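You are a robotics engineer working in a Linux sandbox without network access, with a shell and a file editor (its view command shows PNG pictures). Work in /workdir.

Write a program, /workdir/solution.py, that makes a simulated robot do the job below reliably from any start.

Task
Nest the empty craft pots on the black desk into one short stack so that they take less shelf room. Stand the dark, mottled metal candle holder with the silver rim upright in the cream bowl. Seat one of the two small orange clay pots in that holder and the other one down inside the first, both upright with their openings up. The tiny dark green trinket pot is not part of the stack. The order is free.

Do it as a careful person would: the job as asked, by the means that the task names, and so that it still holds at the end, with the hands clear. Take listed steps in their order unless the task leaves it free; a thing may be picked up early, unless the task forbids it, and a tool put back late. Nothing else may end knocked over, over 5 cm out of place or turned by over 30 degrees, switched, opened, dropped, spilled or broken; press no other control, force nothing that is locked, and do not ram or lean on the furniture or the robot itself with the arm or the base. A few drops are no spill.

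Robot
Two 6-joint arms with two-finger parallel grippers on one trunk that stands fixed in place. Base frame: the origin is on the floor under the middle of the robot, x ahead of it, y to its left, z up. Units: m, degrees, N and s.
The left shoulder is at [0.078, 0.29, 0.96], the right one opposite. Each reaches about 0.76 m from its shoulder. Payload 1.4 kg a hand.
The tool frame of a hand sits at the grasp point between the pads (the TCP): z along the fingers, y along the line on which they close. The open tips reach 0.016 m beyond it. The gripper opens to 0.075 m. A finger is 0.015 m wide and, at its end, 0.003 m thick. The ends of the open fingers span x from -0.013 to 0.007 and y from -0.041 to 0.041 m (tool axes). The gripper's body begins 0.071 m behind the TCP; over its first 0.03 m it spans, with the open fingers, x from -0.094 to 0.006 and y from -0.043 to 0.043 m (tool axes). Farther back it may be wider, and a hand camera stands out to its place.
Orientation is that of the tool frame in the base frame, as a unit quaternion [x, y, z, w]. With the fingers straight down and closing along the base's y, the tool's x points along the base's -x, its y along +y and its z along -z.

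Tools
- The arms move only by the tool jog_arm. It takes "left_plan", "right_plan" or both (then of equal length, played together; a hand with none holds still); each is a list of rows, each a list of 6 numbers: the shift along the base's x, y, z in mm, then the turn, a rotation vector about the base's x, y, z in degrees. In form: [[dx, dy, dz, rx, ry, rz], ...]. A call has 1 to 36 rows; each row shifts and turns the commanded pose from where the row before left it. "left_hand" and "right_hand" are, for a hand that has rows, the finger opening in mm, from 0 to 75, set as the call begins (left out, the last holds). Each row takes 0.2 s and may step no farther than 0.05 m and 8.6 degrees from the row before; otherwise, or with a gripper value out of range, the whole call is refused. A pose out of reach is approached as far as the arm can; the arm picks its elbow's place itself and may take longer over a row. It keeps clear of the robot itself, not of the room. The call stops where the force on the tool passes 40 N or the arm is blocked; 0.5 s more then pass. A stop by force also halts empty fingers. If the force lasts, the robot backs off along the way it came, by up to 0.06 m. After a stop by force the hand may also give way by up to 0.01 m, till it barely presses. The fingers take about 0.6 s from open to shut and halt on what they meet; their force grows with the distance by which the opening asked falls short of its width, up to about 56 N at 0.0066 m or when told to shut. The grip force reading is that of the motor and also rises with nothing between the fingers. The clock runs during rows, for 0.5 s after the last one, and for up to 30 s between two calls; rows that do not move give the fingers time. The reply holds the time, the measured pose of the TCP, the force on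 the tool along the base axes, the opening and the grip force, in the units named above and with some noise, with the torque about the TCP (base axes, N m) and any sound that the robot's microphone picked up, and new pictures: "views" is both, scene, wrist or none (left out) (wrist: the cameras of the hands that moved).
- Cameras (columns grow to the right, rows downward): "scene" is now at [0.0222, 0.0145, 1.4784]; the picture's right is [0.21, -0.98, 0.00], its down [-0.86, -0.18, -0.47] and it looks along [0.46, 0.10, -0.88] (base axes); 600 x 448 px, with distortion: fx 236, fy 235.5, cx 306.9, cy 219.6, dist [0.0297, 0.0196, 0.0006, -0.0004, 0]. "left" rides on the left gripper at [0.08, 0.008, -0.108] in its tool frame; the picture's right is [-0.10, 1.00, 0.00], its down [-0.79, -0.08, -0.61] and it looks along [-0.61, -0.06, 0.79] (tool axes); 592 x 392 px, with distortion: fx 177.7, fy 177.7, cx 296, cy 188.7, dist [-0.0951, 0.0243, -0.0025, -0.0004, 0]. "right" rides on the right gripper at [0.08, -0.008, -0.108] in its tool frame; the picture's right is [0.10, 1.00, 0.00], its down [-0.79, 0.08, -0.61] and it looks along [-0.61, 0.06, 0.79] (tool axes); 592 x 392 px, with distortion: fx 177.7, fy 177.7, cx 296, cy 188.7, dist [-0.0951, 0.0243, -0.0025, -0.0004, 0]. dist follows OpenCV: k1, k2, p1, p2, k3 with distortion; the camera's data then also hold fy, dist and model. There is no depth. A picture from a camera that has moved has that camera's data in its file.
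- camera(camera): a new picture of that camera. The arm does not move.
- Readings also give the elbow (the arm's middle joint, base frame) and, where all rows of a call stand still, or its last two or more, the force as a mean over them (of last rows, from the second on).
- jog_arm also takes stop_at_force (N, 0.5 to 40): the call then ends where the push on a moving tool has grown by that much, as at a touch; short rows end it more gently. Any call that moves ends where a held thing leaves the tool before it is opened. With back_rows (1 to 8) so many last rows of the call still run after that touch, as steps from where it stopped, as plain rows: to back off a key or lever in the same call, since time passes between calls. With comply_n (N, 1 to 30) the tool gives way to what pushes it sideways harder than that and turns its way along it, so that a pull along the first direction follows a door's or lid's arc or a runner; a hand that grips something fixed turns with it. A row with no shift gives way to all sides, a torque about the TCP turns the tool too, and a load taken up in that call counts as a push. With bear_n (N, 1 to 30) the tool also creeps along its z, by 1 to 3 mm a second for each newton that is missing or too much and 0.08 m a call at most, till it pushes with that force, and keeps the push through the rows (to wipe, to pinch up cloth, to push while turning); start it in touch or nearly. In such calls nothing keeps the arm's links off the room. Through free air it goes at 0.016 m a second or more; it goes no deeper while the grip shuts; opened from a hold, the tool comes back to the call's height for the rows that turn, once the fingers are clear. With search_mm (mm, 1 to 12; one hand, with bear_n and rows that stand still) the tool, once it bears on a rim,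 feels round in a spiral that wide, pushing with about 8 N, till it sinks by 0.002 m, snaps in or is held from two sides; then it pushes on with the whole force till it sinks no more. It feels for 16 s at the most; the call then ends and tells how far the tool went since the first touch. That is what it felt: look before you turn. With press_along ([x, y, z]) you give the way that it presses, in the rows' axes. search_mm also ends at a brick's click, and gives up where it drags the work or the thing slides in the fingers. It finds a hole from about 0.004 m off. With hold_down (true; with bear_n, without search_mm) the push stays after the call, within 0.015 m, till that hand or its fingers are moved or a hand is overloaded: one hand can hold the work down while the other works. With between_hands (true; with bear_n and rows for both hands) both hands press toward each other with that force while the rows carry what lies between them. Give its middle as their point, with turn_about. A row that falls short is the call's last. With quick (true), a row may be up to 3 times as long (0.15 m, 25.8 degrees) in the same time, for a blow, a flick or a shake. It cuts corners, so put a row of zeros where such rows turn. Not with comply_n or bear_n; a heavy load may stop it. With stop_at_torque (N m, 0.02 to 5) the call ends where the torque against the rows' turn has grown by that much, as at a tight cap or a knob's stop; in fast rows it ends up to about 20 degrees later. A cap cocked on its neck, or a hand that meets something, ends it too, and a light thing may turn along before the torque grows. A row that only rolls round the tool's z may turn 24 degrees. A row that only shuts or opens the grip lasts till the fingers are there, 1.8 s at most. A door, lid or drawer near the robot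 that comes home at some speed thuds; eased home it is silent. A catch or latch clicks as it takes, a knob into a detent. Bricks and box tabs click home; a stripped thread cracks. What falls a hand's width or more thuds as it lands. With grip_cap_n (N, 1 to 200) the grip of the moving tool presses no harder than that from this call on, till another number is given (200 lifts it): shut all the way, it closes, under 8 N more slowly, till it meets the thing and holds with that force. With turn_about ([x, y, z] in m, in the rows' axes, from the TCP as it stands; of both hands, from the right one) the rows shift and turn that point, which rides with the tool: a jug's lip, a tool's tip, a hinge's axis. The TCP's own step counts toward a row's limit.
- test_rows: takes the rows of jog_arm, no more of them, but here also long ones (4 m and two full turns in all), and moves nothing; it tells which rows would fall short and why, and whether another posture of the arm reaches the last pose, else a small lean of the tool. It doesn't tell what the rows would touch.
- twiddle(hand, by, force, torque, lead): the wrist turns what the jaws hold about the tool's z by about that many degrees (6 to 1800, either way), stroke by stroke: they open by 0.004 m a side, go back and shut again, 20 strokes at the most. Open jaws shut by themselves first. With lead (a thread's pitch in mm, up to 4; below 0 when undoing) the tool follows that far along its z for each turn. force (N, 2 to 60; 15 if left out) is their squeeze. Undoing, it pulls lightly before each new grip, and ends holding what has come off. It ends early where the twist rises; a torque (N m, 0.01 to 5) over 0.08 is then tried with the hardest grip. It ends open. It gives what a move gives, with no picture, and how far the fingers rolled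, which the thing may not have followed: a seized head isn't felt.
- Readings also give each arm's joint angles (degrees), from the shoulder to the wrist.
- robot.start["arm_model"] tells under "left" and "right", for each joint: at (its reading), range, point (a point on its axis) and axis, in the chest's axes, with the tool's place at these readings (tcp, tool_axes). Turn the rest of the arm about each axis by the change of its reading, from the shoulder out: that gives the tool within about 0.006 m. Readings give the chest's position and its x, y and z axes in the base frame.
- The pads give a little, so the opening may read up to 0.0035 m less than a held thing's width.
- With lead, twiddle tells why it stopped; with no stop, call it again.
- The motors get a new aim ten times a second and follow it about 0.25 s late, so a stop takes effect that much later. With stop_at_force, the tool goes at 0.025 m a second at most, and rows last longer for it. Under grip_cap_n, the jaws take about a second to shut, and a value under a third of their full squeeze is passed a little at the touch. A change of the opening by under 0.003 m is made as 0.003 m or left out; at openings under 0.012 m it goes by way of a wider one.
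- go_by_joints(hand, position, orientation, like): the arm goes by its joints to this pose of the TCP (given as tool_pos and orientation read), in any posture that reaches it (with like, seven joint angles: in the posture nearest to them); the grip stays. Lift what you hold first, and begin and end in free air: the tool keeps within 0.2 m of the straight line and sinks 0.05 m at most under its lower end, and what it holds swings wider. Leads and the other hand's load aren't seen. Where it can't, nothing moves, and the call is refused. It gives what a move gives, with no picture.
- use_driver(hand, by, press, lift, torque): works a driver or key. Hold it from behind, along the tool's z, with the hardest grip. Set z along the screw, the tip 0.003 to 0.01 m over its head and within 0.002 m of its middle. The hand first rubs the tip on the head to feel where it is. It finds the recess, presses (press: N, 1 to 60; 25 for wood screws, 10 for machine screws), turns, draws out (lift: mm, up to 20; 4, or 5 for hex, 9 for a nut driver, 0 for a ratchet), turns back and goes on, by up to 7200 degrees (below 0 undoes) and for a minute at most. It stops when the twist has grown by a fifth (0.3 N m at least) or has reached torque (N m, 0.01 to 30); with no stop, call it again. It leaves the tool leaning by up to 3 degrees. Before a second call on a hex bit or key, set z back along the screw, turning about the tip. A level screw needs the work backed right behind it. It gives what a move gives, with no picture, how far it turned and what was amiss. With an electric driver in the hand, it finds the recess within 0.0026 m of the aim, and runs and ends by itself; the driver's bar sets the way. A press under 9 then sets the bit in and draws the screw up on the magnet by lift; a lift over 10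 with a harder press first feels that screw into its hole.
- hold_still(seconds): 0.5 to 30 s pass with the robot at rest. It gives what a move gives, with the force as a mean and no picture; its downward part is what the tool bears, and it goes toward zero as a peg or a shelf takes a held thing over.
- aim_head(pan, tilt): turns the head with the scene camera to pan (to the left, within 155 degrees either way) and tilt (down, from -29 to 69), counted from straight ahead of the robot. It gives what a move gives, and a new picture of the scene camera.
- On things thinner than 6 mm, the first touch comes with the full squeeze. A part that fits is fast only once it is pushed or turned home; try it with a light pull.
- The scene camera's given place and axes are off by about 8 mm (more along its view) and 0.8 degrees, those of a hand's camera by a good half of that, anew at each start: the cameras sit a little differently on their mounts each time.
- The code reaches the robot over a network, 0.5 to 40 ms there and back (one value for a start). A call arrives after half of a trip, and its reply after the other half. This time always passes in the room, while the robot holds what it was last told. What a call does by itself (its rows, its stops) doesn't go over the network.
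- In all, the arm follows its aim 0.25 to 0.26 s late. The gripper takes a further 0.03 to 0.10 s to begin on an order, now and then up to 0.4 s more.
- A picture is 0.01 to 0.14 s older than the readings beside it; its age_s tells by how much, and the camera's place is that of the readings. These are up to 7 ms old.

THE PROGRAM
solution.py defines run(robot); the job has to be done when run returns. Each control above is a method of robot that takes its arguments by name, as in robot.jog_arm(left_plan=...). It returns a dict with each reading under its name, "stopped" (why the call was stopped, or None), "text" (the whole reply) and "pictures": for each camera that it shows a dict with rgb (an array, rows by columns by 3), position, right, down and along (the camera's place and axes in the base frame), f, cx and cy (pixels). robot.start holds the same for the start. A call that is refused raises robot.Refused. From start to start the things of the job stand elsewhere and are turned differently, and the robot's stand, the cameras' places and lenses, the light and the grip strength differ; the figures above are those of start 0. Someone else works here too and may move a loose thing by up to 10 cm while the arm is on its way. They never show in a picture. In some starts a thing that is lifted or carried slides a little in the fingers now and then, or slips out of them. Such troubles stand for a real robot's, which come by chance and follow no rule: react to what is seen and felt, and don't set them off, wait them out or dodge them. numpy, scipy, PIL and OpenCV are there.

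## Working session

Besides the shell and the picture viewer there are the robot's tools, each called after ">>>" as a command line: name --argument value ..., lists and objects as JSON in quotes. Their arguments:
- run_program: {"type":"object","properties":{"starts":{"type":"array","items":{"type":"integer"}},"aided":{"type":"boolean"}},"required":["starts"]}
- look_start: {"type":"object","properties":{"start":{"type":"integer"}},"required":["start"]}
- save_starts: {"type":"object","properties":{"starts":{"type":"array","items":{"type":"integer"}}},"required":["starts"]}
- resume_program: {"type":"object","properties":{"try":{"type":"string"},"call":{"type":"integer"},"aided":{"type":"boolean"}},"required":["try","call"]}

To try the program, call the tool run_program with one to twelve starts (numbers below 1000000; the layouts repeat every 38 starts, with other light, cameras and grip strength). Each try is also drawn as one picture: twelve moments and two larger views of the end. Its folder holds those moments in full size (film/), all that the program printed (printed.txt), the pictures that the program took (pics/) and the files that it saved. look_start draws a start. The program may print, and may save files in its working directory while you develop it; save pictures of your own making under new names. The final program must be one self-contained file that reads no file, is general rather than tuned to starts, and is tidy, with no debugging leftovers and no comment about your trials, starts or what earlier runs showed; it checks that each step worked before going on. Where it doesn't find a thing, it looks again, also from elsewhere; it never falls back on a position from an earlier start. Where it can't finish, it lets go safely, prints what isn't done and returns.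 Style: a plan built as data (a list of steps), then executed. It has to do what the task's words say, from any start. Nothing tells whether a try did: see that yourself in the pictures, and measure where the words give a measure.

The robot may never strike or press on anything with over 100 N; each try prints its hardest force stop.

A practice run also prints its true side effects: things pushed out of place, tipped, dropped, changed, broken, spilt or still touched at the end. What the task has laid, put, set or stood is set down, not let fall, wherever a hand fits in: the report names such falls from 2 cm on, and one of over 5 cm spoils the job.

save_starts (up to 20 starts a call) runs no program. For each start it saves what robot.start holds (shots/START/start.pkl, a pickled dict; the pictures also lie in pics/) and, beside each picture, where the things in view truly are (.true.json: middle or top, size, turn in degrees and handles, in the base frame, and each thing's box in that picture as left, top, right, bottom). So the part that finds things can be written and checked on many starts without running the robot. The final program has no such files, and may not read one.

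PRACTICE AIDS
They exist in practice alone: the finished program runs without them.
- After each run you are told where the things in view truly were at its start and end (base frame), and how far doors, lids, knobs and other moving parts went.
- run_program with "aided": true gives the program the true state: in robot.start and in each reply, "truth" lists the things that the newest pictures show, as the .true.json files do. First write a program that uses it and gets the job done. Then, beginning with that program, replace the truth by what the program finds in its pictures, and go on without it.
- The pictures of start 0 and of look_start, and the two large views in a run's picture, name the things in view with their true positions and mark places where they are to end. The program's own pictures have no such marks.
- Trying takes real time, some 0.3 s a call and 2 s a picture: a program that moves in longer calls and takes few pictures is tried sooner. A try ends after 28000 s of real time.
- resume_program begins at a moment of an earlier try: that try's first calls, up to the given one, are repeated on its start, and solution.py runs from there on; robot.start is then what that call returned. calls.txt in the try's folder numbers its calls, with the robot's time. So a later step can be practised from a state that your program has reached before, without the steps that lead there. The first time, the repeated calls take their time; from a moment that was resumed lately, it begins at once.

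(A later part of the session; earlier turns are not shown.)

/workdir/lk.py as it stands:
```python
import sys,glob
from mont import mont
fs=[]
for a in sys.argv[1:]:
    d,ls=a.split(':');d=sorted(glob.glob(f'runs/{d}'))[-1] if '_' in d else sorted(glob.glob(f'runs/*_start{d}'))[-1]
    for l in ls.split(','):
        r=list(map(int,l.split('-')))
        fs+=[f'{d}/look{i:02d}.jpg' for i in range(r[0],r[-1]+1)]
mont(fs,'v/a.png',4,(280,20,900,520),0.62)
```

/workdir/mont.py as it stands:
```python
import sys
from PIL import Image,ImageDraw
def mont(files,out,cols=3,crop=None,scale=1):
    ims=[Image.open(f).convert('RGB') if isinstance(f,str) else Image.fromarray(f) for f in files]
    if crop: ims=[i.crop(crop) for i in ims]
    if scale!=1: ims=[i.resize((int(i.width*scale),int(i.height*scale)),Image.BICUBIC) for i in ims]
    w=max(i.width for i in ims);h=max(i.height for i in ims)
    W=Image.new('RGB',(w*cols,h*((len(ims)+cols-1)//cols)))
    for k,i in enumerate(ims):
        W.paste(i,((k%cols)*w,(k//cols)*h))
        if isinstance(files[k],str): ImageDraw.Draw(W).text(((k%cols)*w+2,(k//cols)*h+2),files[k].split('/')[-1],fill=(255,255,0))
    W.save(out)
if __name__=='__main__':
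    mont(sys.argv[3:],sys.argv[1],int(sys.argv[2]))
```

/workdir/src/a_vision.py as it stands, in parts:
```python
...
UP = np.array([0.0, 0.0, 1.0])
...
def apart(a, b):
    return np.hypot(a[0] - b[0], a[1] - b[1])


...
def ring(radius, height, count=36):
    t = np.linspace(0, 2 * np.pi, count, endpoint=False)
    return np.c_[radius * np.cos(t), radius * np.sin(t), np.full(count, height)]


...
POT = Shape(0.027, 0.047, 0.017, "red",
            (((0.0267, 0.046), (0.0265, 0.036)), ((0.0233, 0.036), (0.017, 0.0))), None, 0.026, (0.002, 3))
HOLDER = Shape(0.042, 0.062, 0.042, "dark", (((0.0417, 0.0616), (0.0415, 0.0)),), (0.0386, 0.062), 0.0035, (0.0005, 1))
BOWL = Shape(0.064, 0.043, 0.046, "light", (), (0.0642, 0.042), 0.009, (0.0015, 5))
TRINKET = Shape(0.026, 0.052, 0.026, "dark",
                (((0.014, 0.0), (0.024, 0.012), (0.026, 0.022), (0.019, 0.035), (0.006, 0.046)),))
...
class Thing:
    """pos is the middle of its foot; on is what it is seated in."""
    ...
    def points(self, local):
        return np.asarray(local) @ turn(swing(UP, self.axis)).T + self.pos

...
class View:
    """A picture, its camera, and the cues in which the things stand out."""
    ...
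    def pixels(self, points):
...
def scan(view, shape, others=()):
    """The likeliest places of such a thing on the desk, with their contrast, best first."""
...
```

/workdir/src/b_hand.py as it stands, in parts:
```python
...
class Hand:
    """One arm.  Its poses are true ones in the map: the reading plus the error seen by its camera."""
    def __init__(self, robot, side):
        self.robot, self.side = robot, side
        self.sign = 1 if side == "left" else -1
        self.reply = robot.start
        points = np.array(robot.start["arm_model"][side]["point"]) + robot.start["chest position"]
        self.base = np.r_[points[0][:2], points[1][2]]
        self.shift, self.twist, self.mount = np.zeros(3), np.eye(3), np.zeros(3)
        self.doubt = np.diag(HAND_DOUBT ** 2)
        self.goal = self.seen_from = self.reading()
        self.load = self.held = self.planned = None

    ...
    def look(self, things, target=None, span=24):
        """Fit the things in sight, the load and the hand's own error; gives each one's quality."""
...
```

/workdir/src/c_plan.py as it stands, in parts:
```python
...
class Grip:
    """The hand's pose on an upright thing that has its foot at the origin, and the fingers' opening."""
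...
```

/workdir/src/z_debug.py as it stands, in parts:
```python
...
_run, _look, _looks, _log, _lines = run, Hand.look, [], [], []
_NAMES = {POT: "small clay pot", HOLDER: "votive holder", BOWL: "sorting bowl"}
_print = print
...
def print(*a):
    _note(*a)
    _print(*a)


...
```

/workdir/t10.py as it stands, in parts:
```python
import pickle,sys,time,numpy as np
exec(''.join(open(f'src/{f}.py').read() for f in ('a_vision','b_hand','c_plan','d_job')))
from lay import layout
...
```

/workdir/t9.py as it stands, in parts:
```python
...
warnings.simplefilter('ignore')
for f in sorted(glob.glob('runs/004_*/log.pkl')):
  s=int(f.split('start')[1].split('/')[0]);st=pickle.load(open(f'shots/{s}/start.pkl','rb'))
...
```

View /workdir/v/a.png

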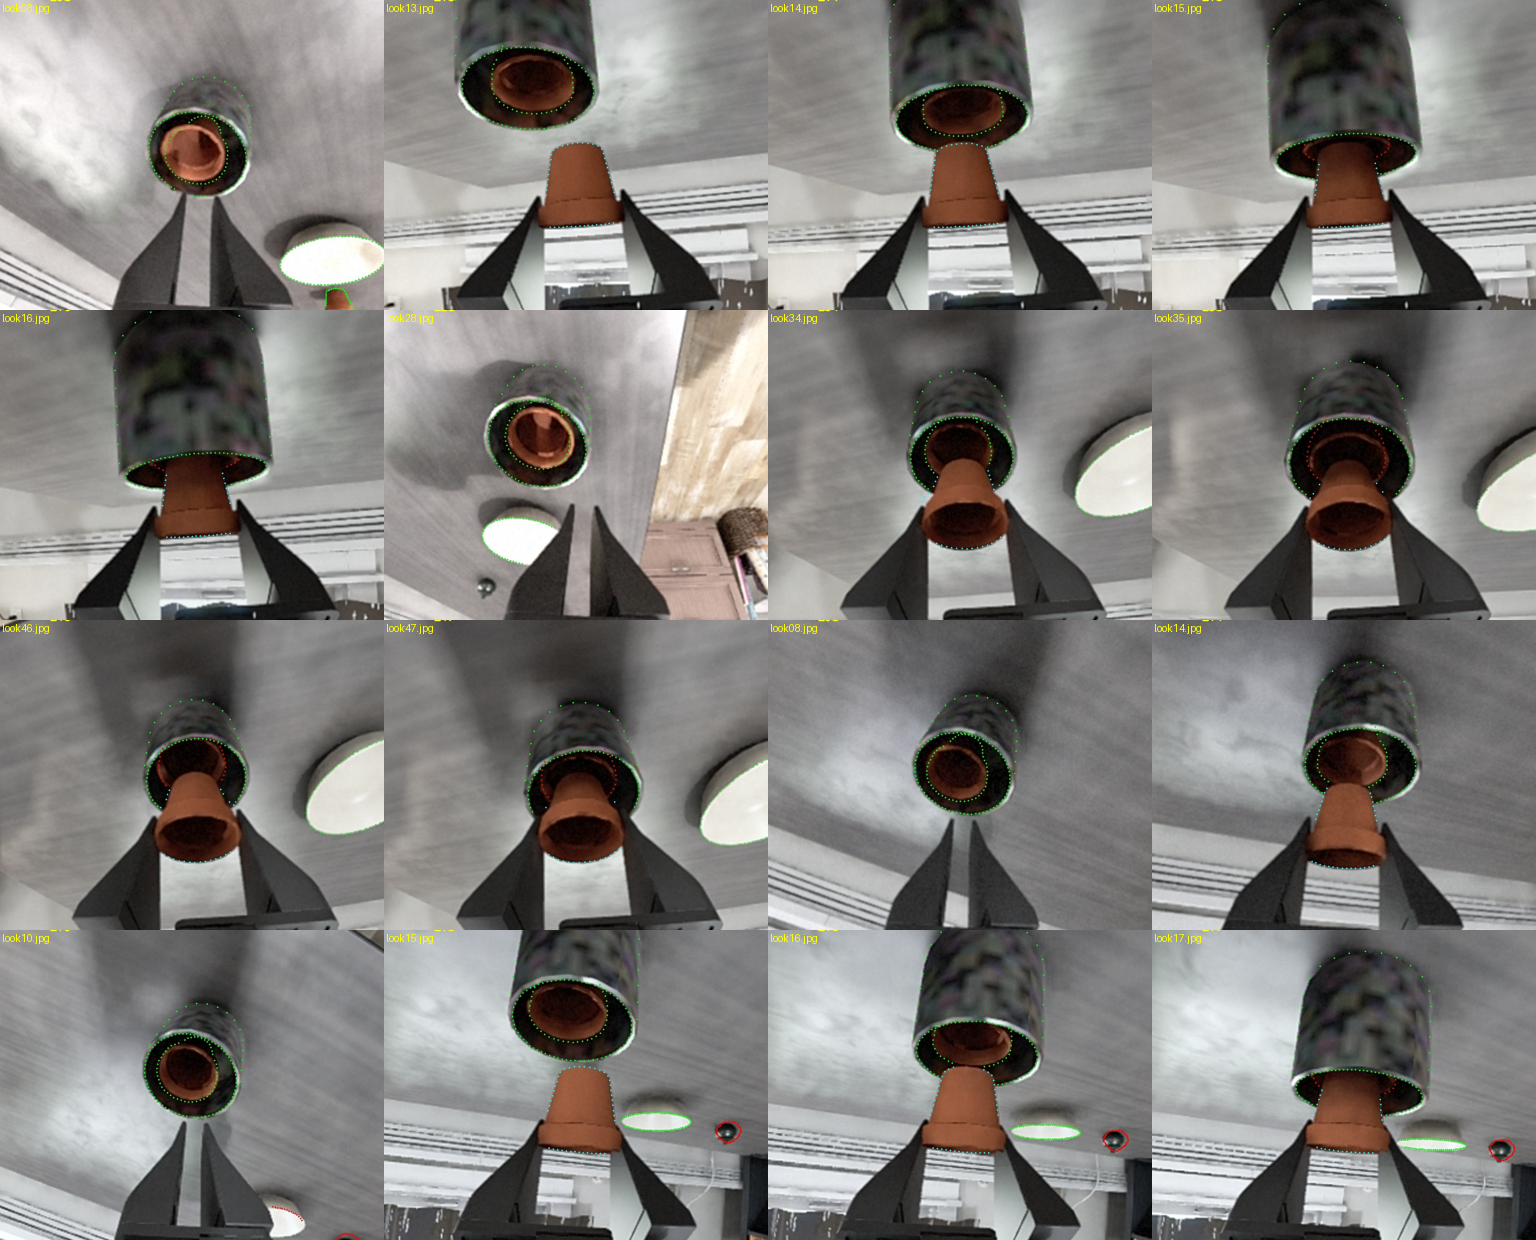

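```bash
cd /workdir && cat > replay.py <<'EOF'
import pickle,glob,sys,numpy as np
exec(''.join(open(f'/workdir/src/{f}.py').read() for f in ('a_vision','b_hand','c_plan','d_job')))
np.set_printoptions(precision=1, suppress=True, linewidth=200)
SH={'pot':POT,'holder':HOLDER,'bowl':BOWL,'trinket':TRINKET}
NAMES={POT: "small clay pot", HOLDER: "votive holder", BOWL: "sorting bowl"}
_cache={}
class Fake:
    def __init__(s,start,reply): s.start,s.r=start,reply
    def jog_arm(s,**k): return s.r
def load(d):
    if d not in _cache:
        _cache.clear()
        _cache[d]=pickle.load(open(d+'/log.pkl','rb')),pickle.load(open(d+'/looks.pkl','rb'))
    return _cache[d]
def state(d,i):
    (start,log),looks=load(d); s=looks[i]
    reply=log[s['call']][2]
    h=Hand(Fake(start,reply),s['side']); h.reply=reply
    for k in ('shift','twist','mount','doubt','seen_from'): setattr(h,k,s[k])
    things=[Thing(n,SH[n],p.copy(),a.copy()) for n,p,a,_ in s['things']]
    for t,x in zip(things,s['things']): t.on=None if x[3] is None else things[x[3]]
    if s['load'] is not None:
        h.load=things[s['load']]; h.held=replace(h.load,pos=s['held'][0].copy(),axis=s['held'][1].copy())
        if s.get('planned'): h.planned=Grip(*s['planned'])
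    return h,things,None if s['target'] is None else things[s['target']],s['span'],reply
def truth(reply,t,bias=0):
    T=[x for x in reply.get('truth',[]) if x['name']==NAMES.get(t.shape)]
    return min(T,key=lambda x:np.linalg.norm((x['centre']-t.middle+bias)*[1,1,2])) if T else None
def count(d): return len(load(d)[1])
def crop(view,p,r=45,k=4,pts=(),gamma=0.7):
    u=np.round(view.pixels(p)).astype(int)
    im=cv2.getRectSubPix(view.rgb,(2*r+1,2*r+1),tuple(map(float,u)))
    im=cv2.resize((255*(im/255)**gamma).astype(np.uint8),None,fx=k,fy=k,interpolation=cv2.INTER_CUBIC)
    for P,c in pts:
        for q in (view.pixels(P) if len(P) else ()): cv2.circle(im,tuple(int(round(x)) for x in (q-u+r+0.5)*k-0.5),1,c,-1)
    return im
EOF
cat > t11.py <<'EOF'
from replay import *
from mont import mont
ims=[]
for d,ls in (('30',(8,13,14,28,34,46)),('6',(8,13,14)),('33',(10,15,16))):
    d=f'runs/009_start{d}'
    for i in ls:
        h,things,target,span,reply=state(d,i)
        seen=h.look(things,target,span);v=h.last_view
        holder=things[1];bias=holder.middle-truth(reply,holder)['centre']
        pot=[t for t in things if t.on is holder][0]
        true=replace(pot,pos=truth(reply,pot,-bias)['centre']+bias-UP*0.0235,axis=UP)
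        ims.append(crop(v,pot.top,r=42,pts=[(true.points(ring(0.0265,0.046,24)),(0,255,0)),(true.points(ring(0.022,0.046,24)),(0,255,255))]))
mont(ims,'v/a.png',4)
EOF
python3 t11.py
```

```text
(no output)
```

View /workdir/v/a.png

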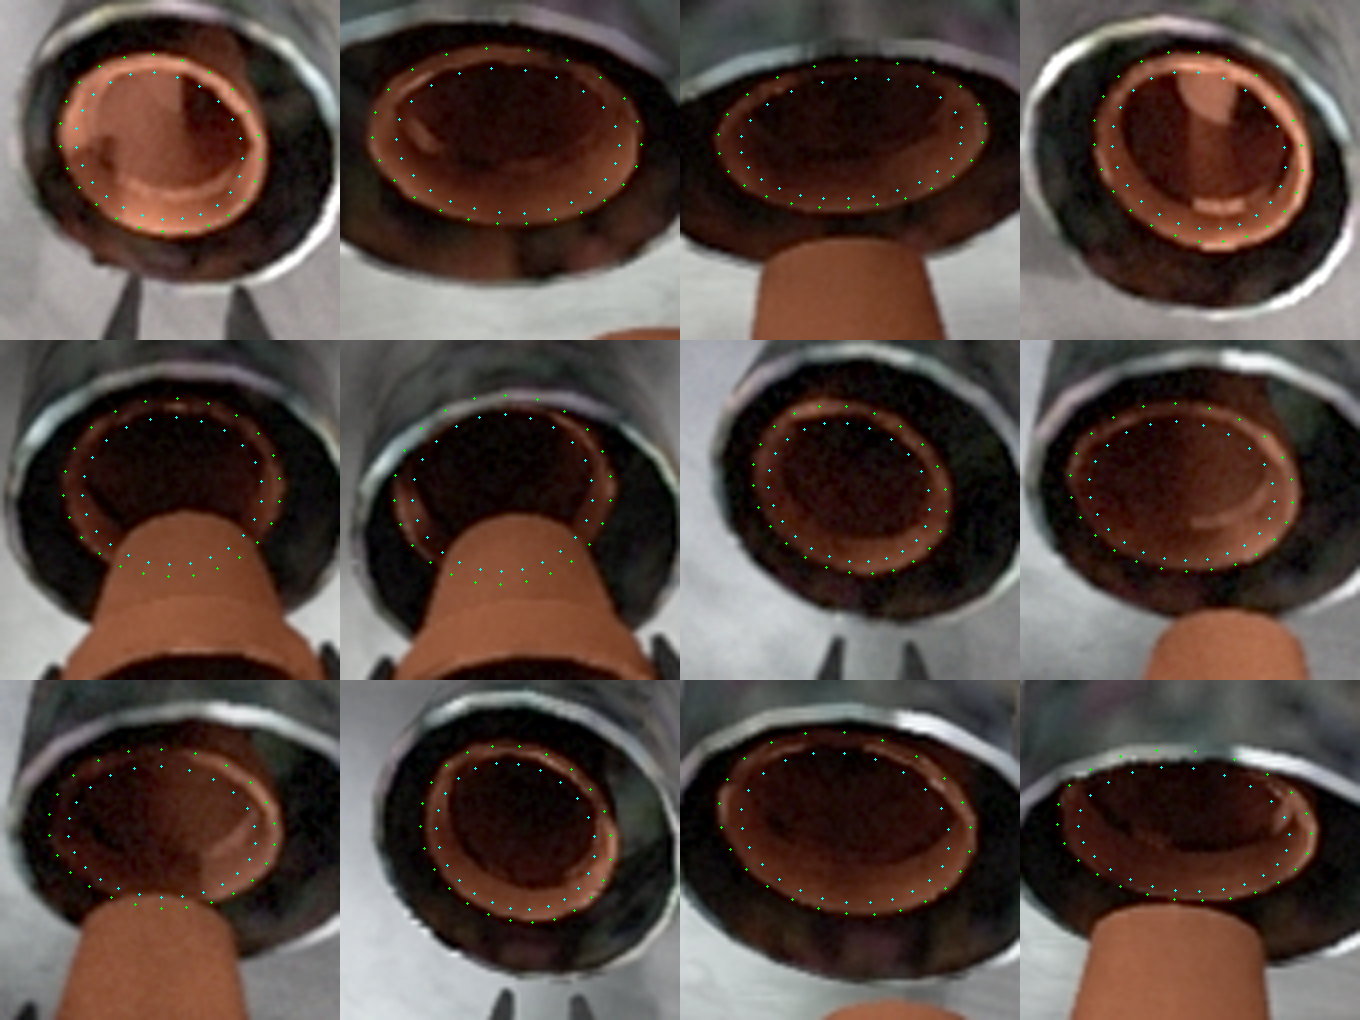

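```bash
cd /workdir && python3 lk.py 33:22,23,25,27,28,30,31,32,34,38,39,40,41,42,43,44
```

```text
(no output)
```

View /workdir/v/a.png

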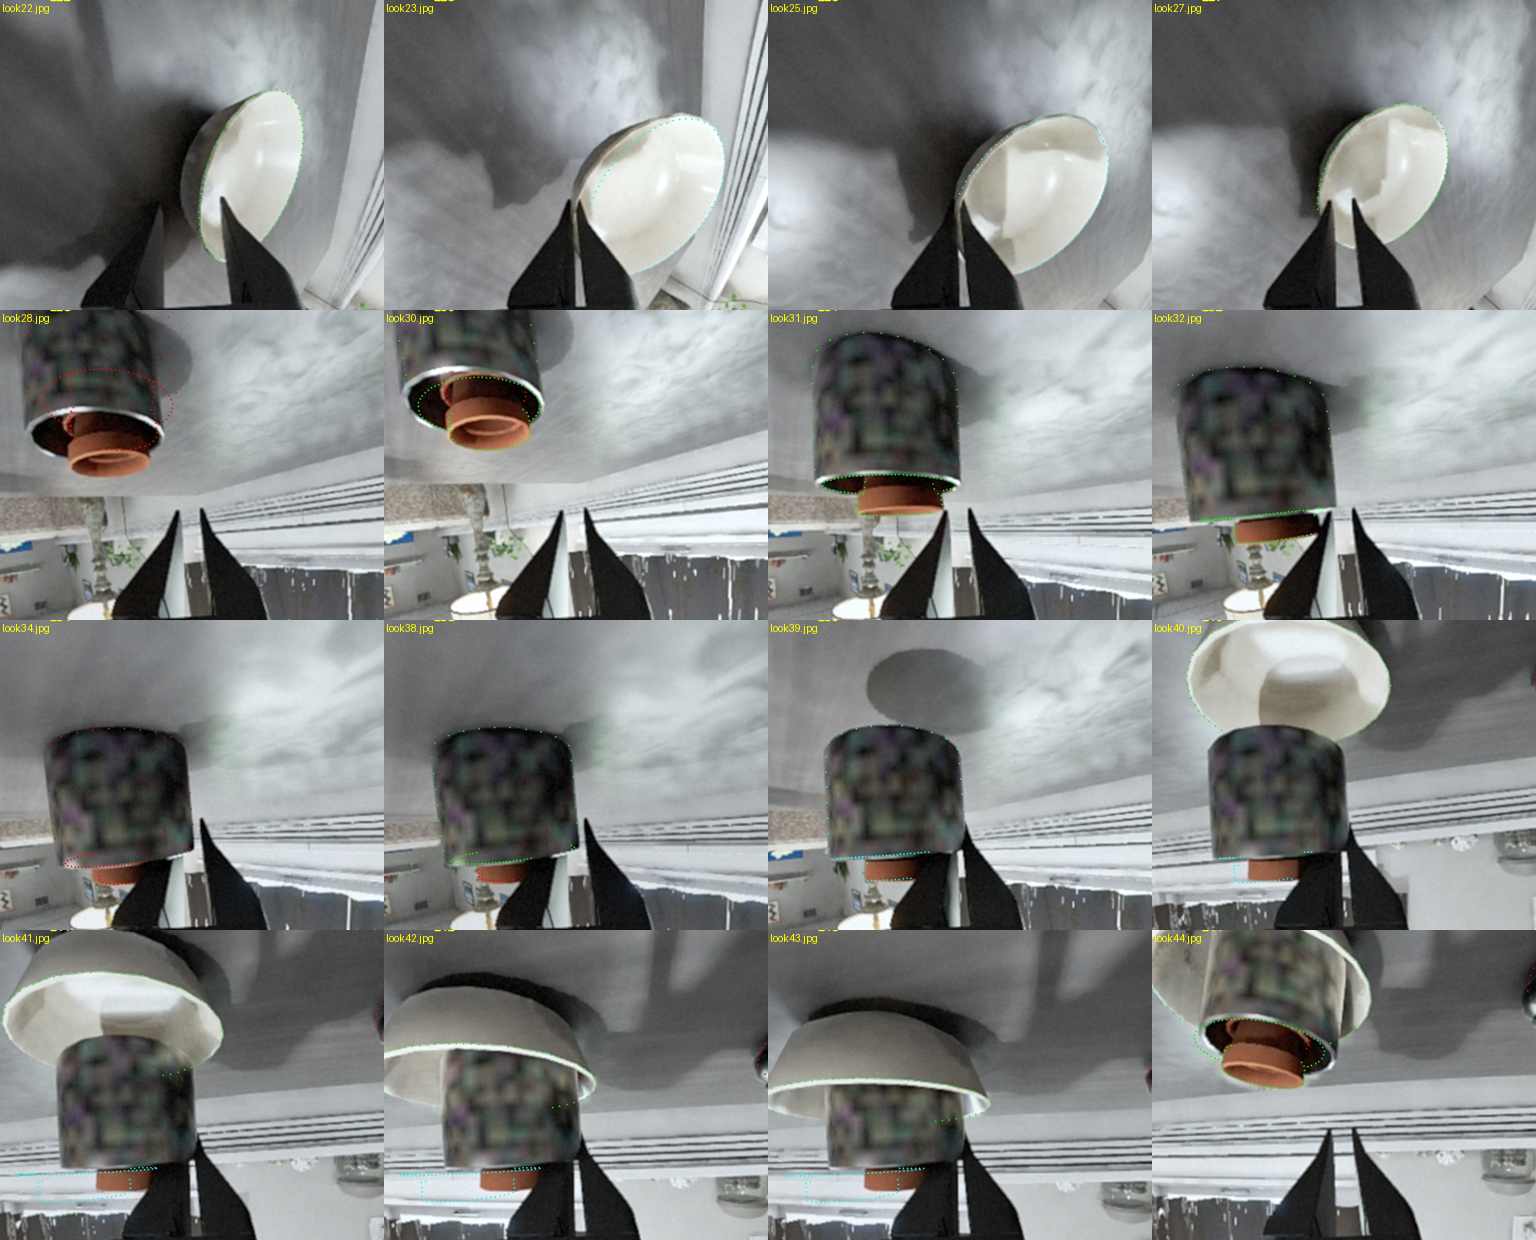

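```bash
cd /workdir && cat > t12.py <<'EOF'
from replay import *
from mont import mont
import json
def heads():
    for d in sorted(glob.glob('runs/0*_start*')):
        if d<'runs/007': continue
        try: start,log=pickle.load(open(d+'/log.pkl','rb'))
        except Exception: continue
        last=None
        for k,(name,a,r) in enumerate(log):
            if name=='aim_head' and a['pan']==0 and a['tilt']==52 and r.get('truth'):
                key=str([t['centre'] for t in r['truth']])
                if key!=last: yield d[5:],k,r
                last=key
if __name__=='__main__':
  ims=[]
  for d,k,r in heads():
    v=View(r['pictures']['scene']);line=f'{d} {k}'
    for sh in (BOWL,HOLDER,POT):
        T=[np.array(t['centre']) for t in r['truth'] if t['name']==NAMES[sh]]
        c=scan(v,sh)[:4]
        line+=f" | {NAMES[sh][-6:]} "+' '.join(f"{'*' if any(apart(t.pos,x)<0.035 for x in T) else ''}{s:.2f}" for t,s in c)
    print(line); ims.append(v.rgb.astype(np.uint8))
  mont(ims[-12:],'v/a.png',4,(150,60,460,290),1.25)
EOF
python3 t12.py
```

```text
007_start11 2 | g bowl *0.99 0.66 0.55 0.52 | holder *0.98 0.75 0.72 0.71 | ay pot *1.00 *1.00 0.37 0.29
007_start11 69 | g bowl *0.99 0.67 0.55 0.53 | holder *0.99 0.76 0.72 0.68 | ay pot *1.00 *1.00 0.37 0.28
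007_start11 122 | g bowl *0.98 0.67 0.55 0.53 | holder 0.76 0.73 *0.70 0.64 | ay pot *1.00 *1.00 0.41 0.26
007_start22 2 | g bowl *1.00 0.56 0.54 0.52 | holder *0.97 0.65 0.58 0.55 | ay pot *1.00 *0.99 0.29 0.28
007_start30 2 | g bowl *1.00 0.47 0.46 0.45 | holder *0.89 0.62 0.60 0.59 | ay pot *1.00 *1.00 0.27 0.23
007_start30 68 | g bowl *1.00 0.46 0.46 0.45 | holder 0.61 0.60 0.58 0.58 | ay pot *1.00 0.28 0.26 0.24
007_start6 2 | g bowl *1.00 0.48 0.45 0.45 | holder *0.99 0.71 0.57 0.52 | ay pot *0.99 *0.99 0.22 0.10
008_start22 2 | g bowl *1.00 0.56 0.55 0.53 | holder *0.96 0.66 0.59 0.56 | ay pot *1.00 *0.99 0.33 0.27
009_start11 14 | g bowl *0.99 0.67 0.56 0.54 | holder *0.98 0.79 0.72 0.70 | ay pot *1.00 *1.00 0.40 0.32
009_start11 109 | g bowl *0.98 0.67 0.55 0.53 | holder 0.76 *0.72 0.71 0.65 | ay pot *1.00 *1.00 0.39 0.30
009_start30 14 | g bowl *1.00 0.47 0.45 0.45 | holder *0.89 0.63 0.61 0.61 | ay pot *0.99 *0.99 0.28 0.24
009_start30 116 | g bowl *1.00 0.45 0.44 0.43 | holder *0.90 0.63 0.62 0.61 | ay pot *0.99 0.78 0.28 0.25
009_start30 206 | g bowl *1.00 0.46 0.45 0.44 | holder *0.86 0.62 0.62 0.59 | ay pot *0.99 *0.90 0.27 0.23
009_start30 294 | g bowl *0.74 0.45 0.44 0.44 | holder *0.74 0.62 0.61 0.56 | ay pot 0.91 0.29 0.23 0.18
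009_start33 14 | g bowl *1.00 0.55 0.52 0.49 | holder *0.99 0.69 0.60 0.58 | ay pot *1.00 *1.00 0.27 0.26
009_start33 147 | g bowl *1.00 0.55 0.51 0.50 | holder *1.00 0.64 0.57 0.56 | ay pot *0.92 0.26 0.24 0.23
009_start33 184 | g bowl *1.00 0.56 0.52 0.49 | holder *1.00 0.65 0.61 0.53 | ay pot *0.93 0.29 0.26 0.26
009_start33 241 | g bowl *0.59 0.56 0.51 0.50 | holder *0.88 0.63 0.59 0.48 | ay pot *0.96 0.26 0.24 0.23
009_start6 14 | g bowl *1.00 0.48 0.44 0.44 | holder *0.99 0.72 0.56 0.54 | ay pot *1.00 *0.99 0.19 0.09
009_start6 151 | g bowl *0.64 0.47 0.45 0.44 | holder *0.82 0.54 0.51 0.50 | ay pot *0.81 0.22 0.11 0.07
```

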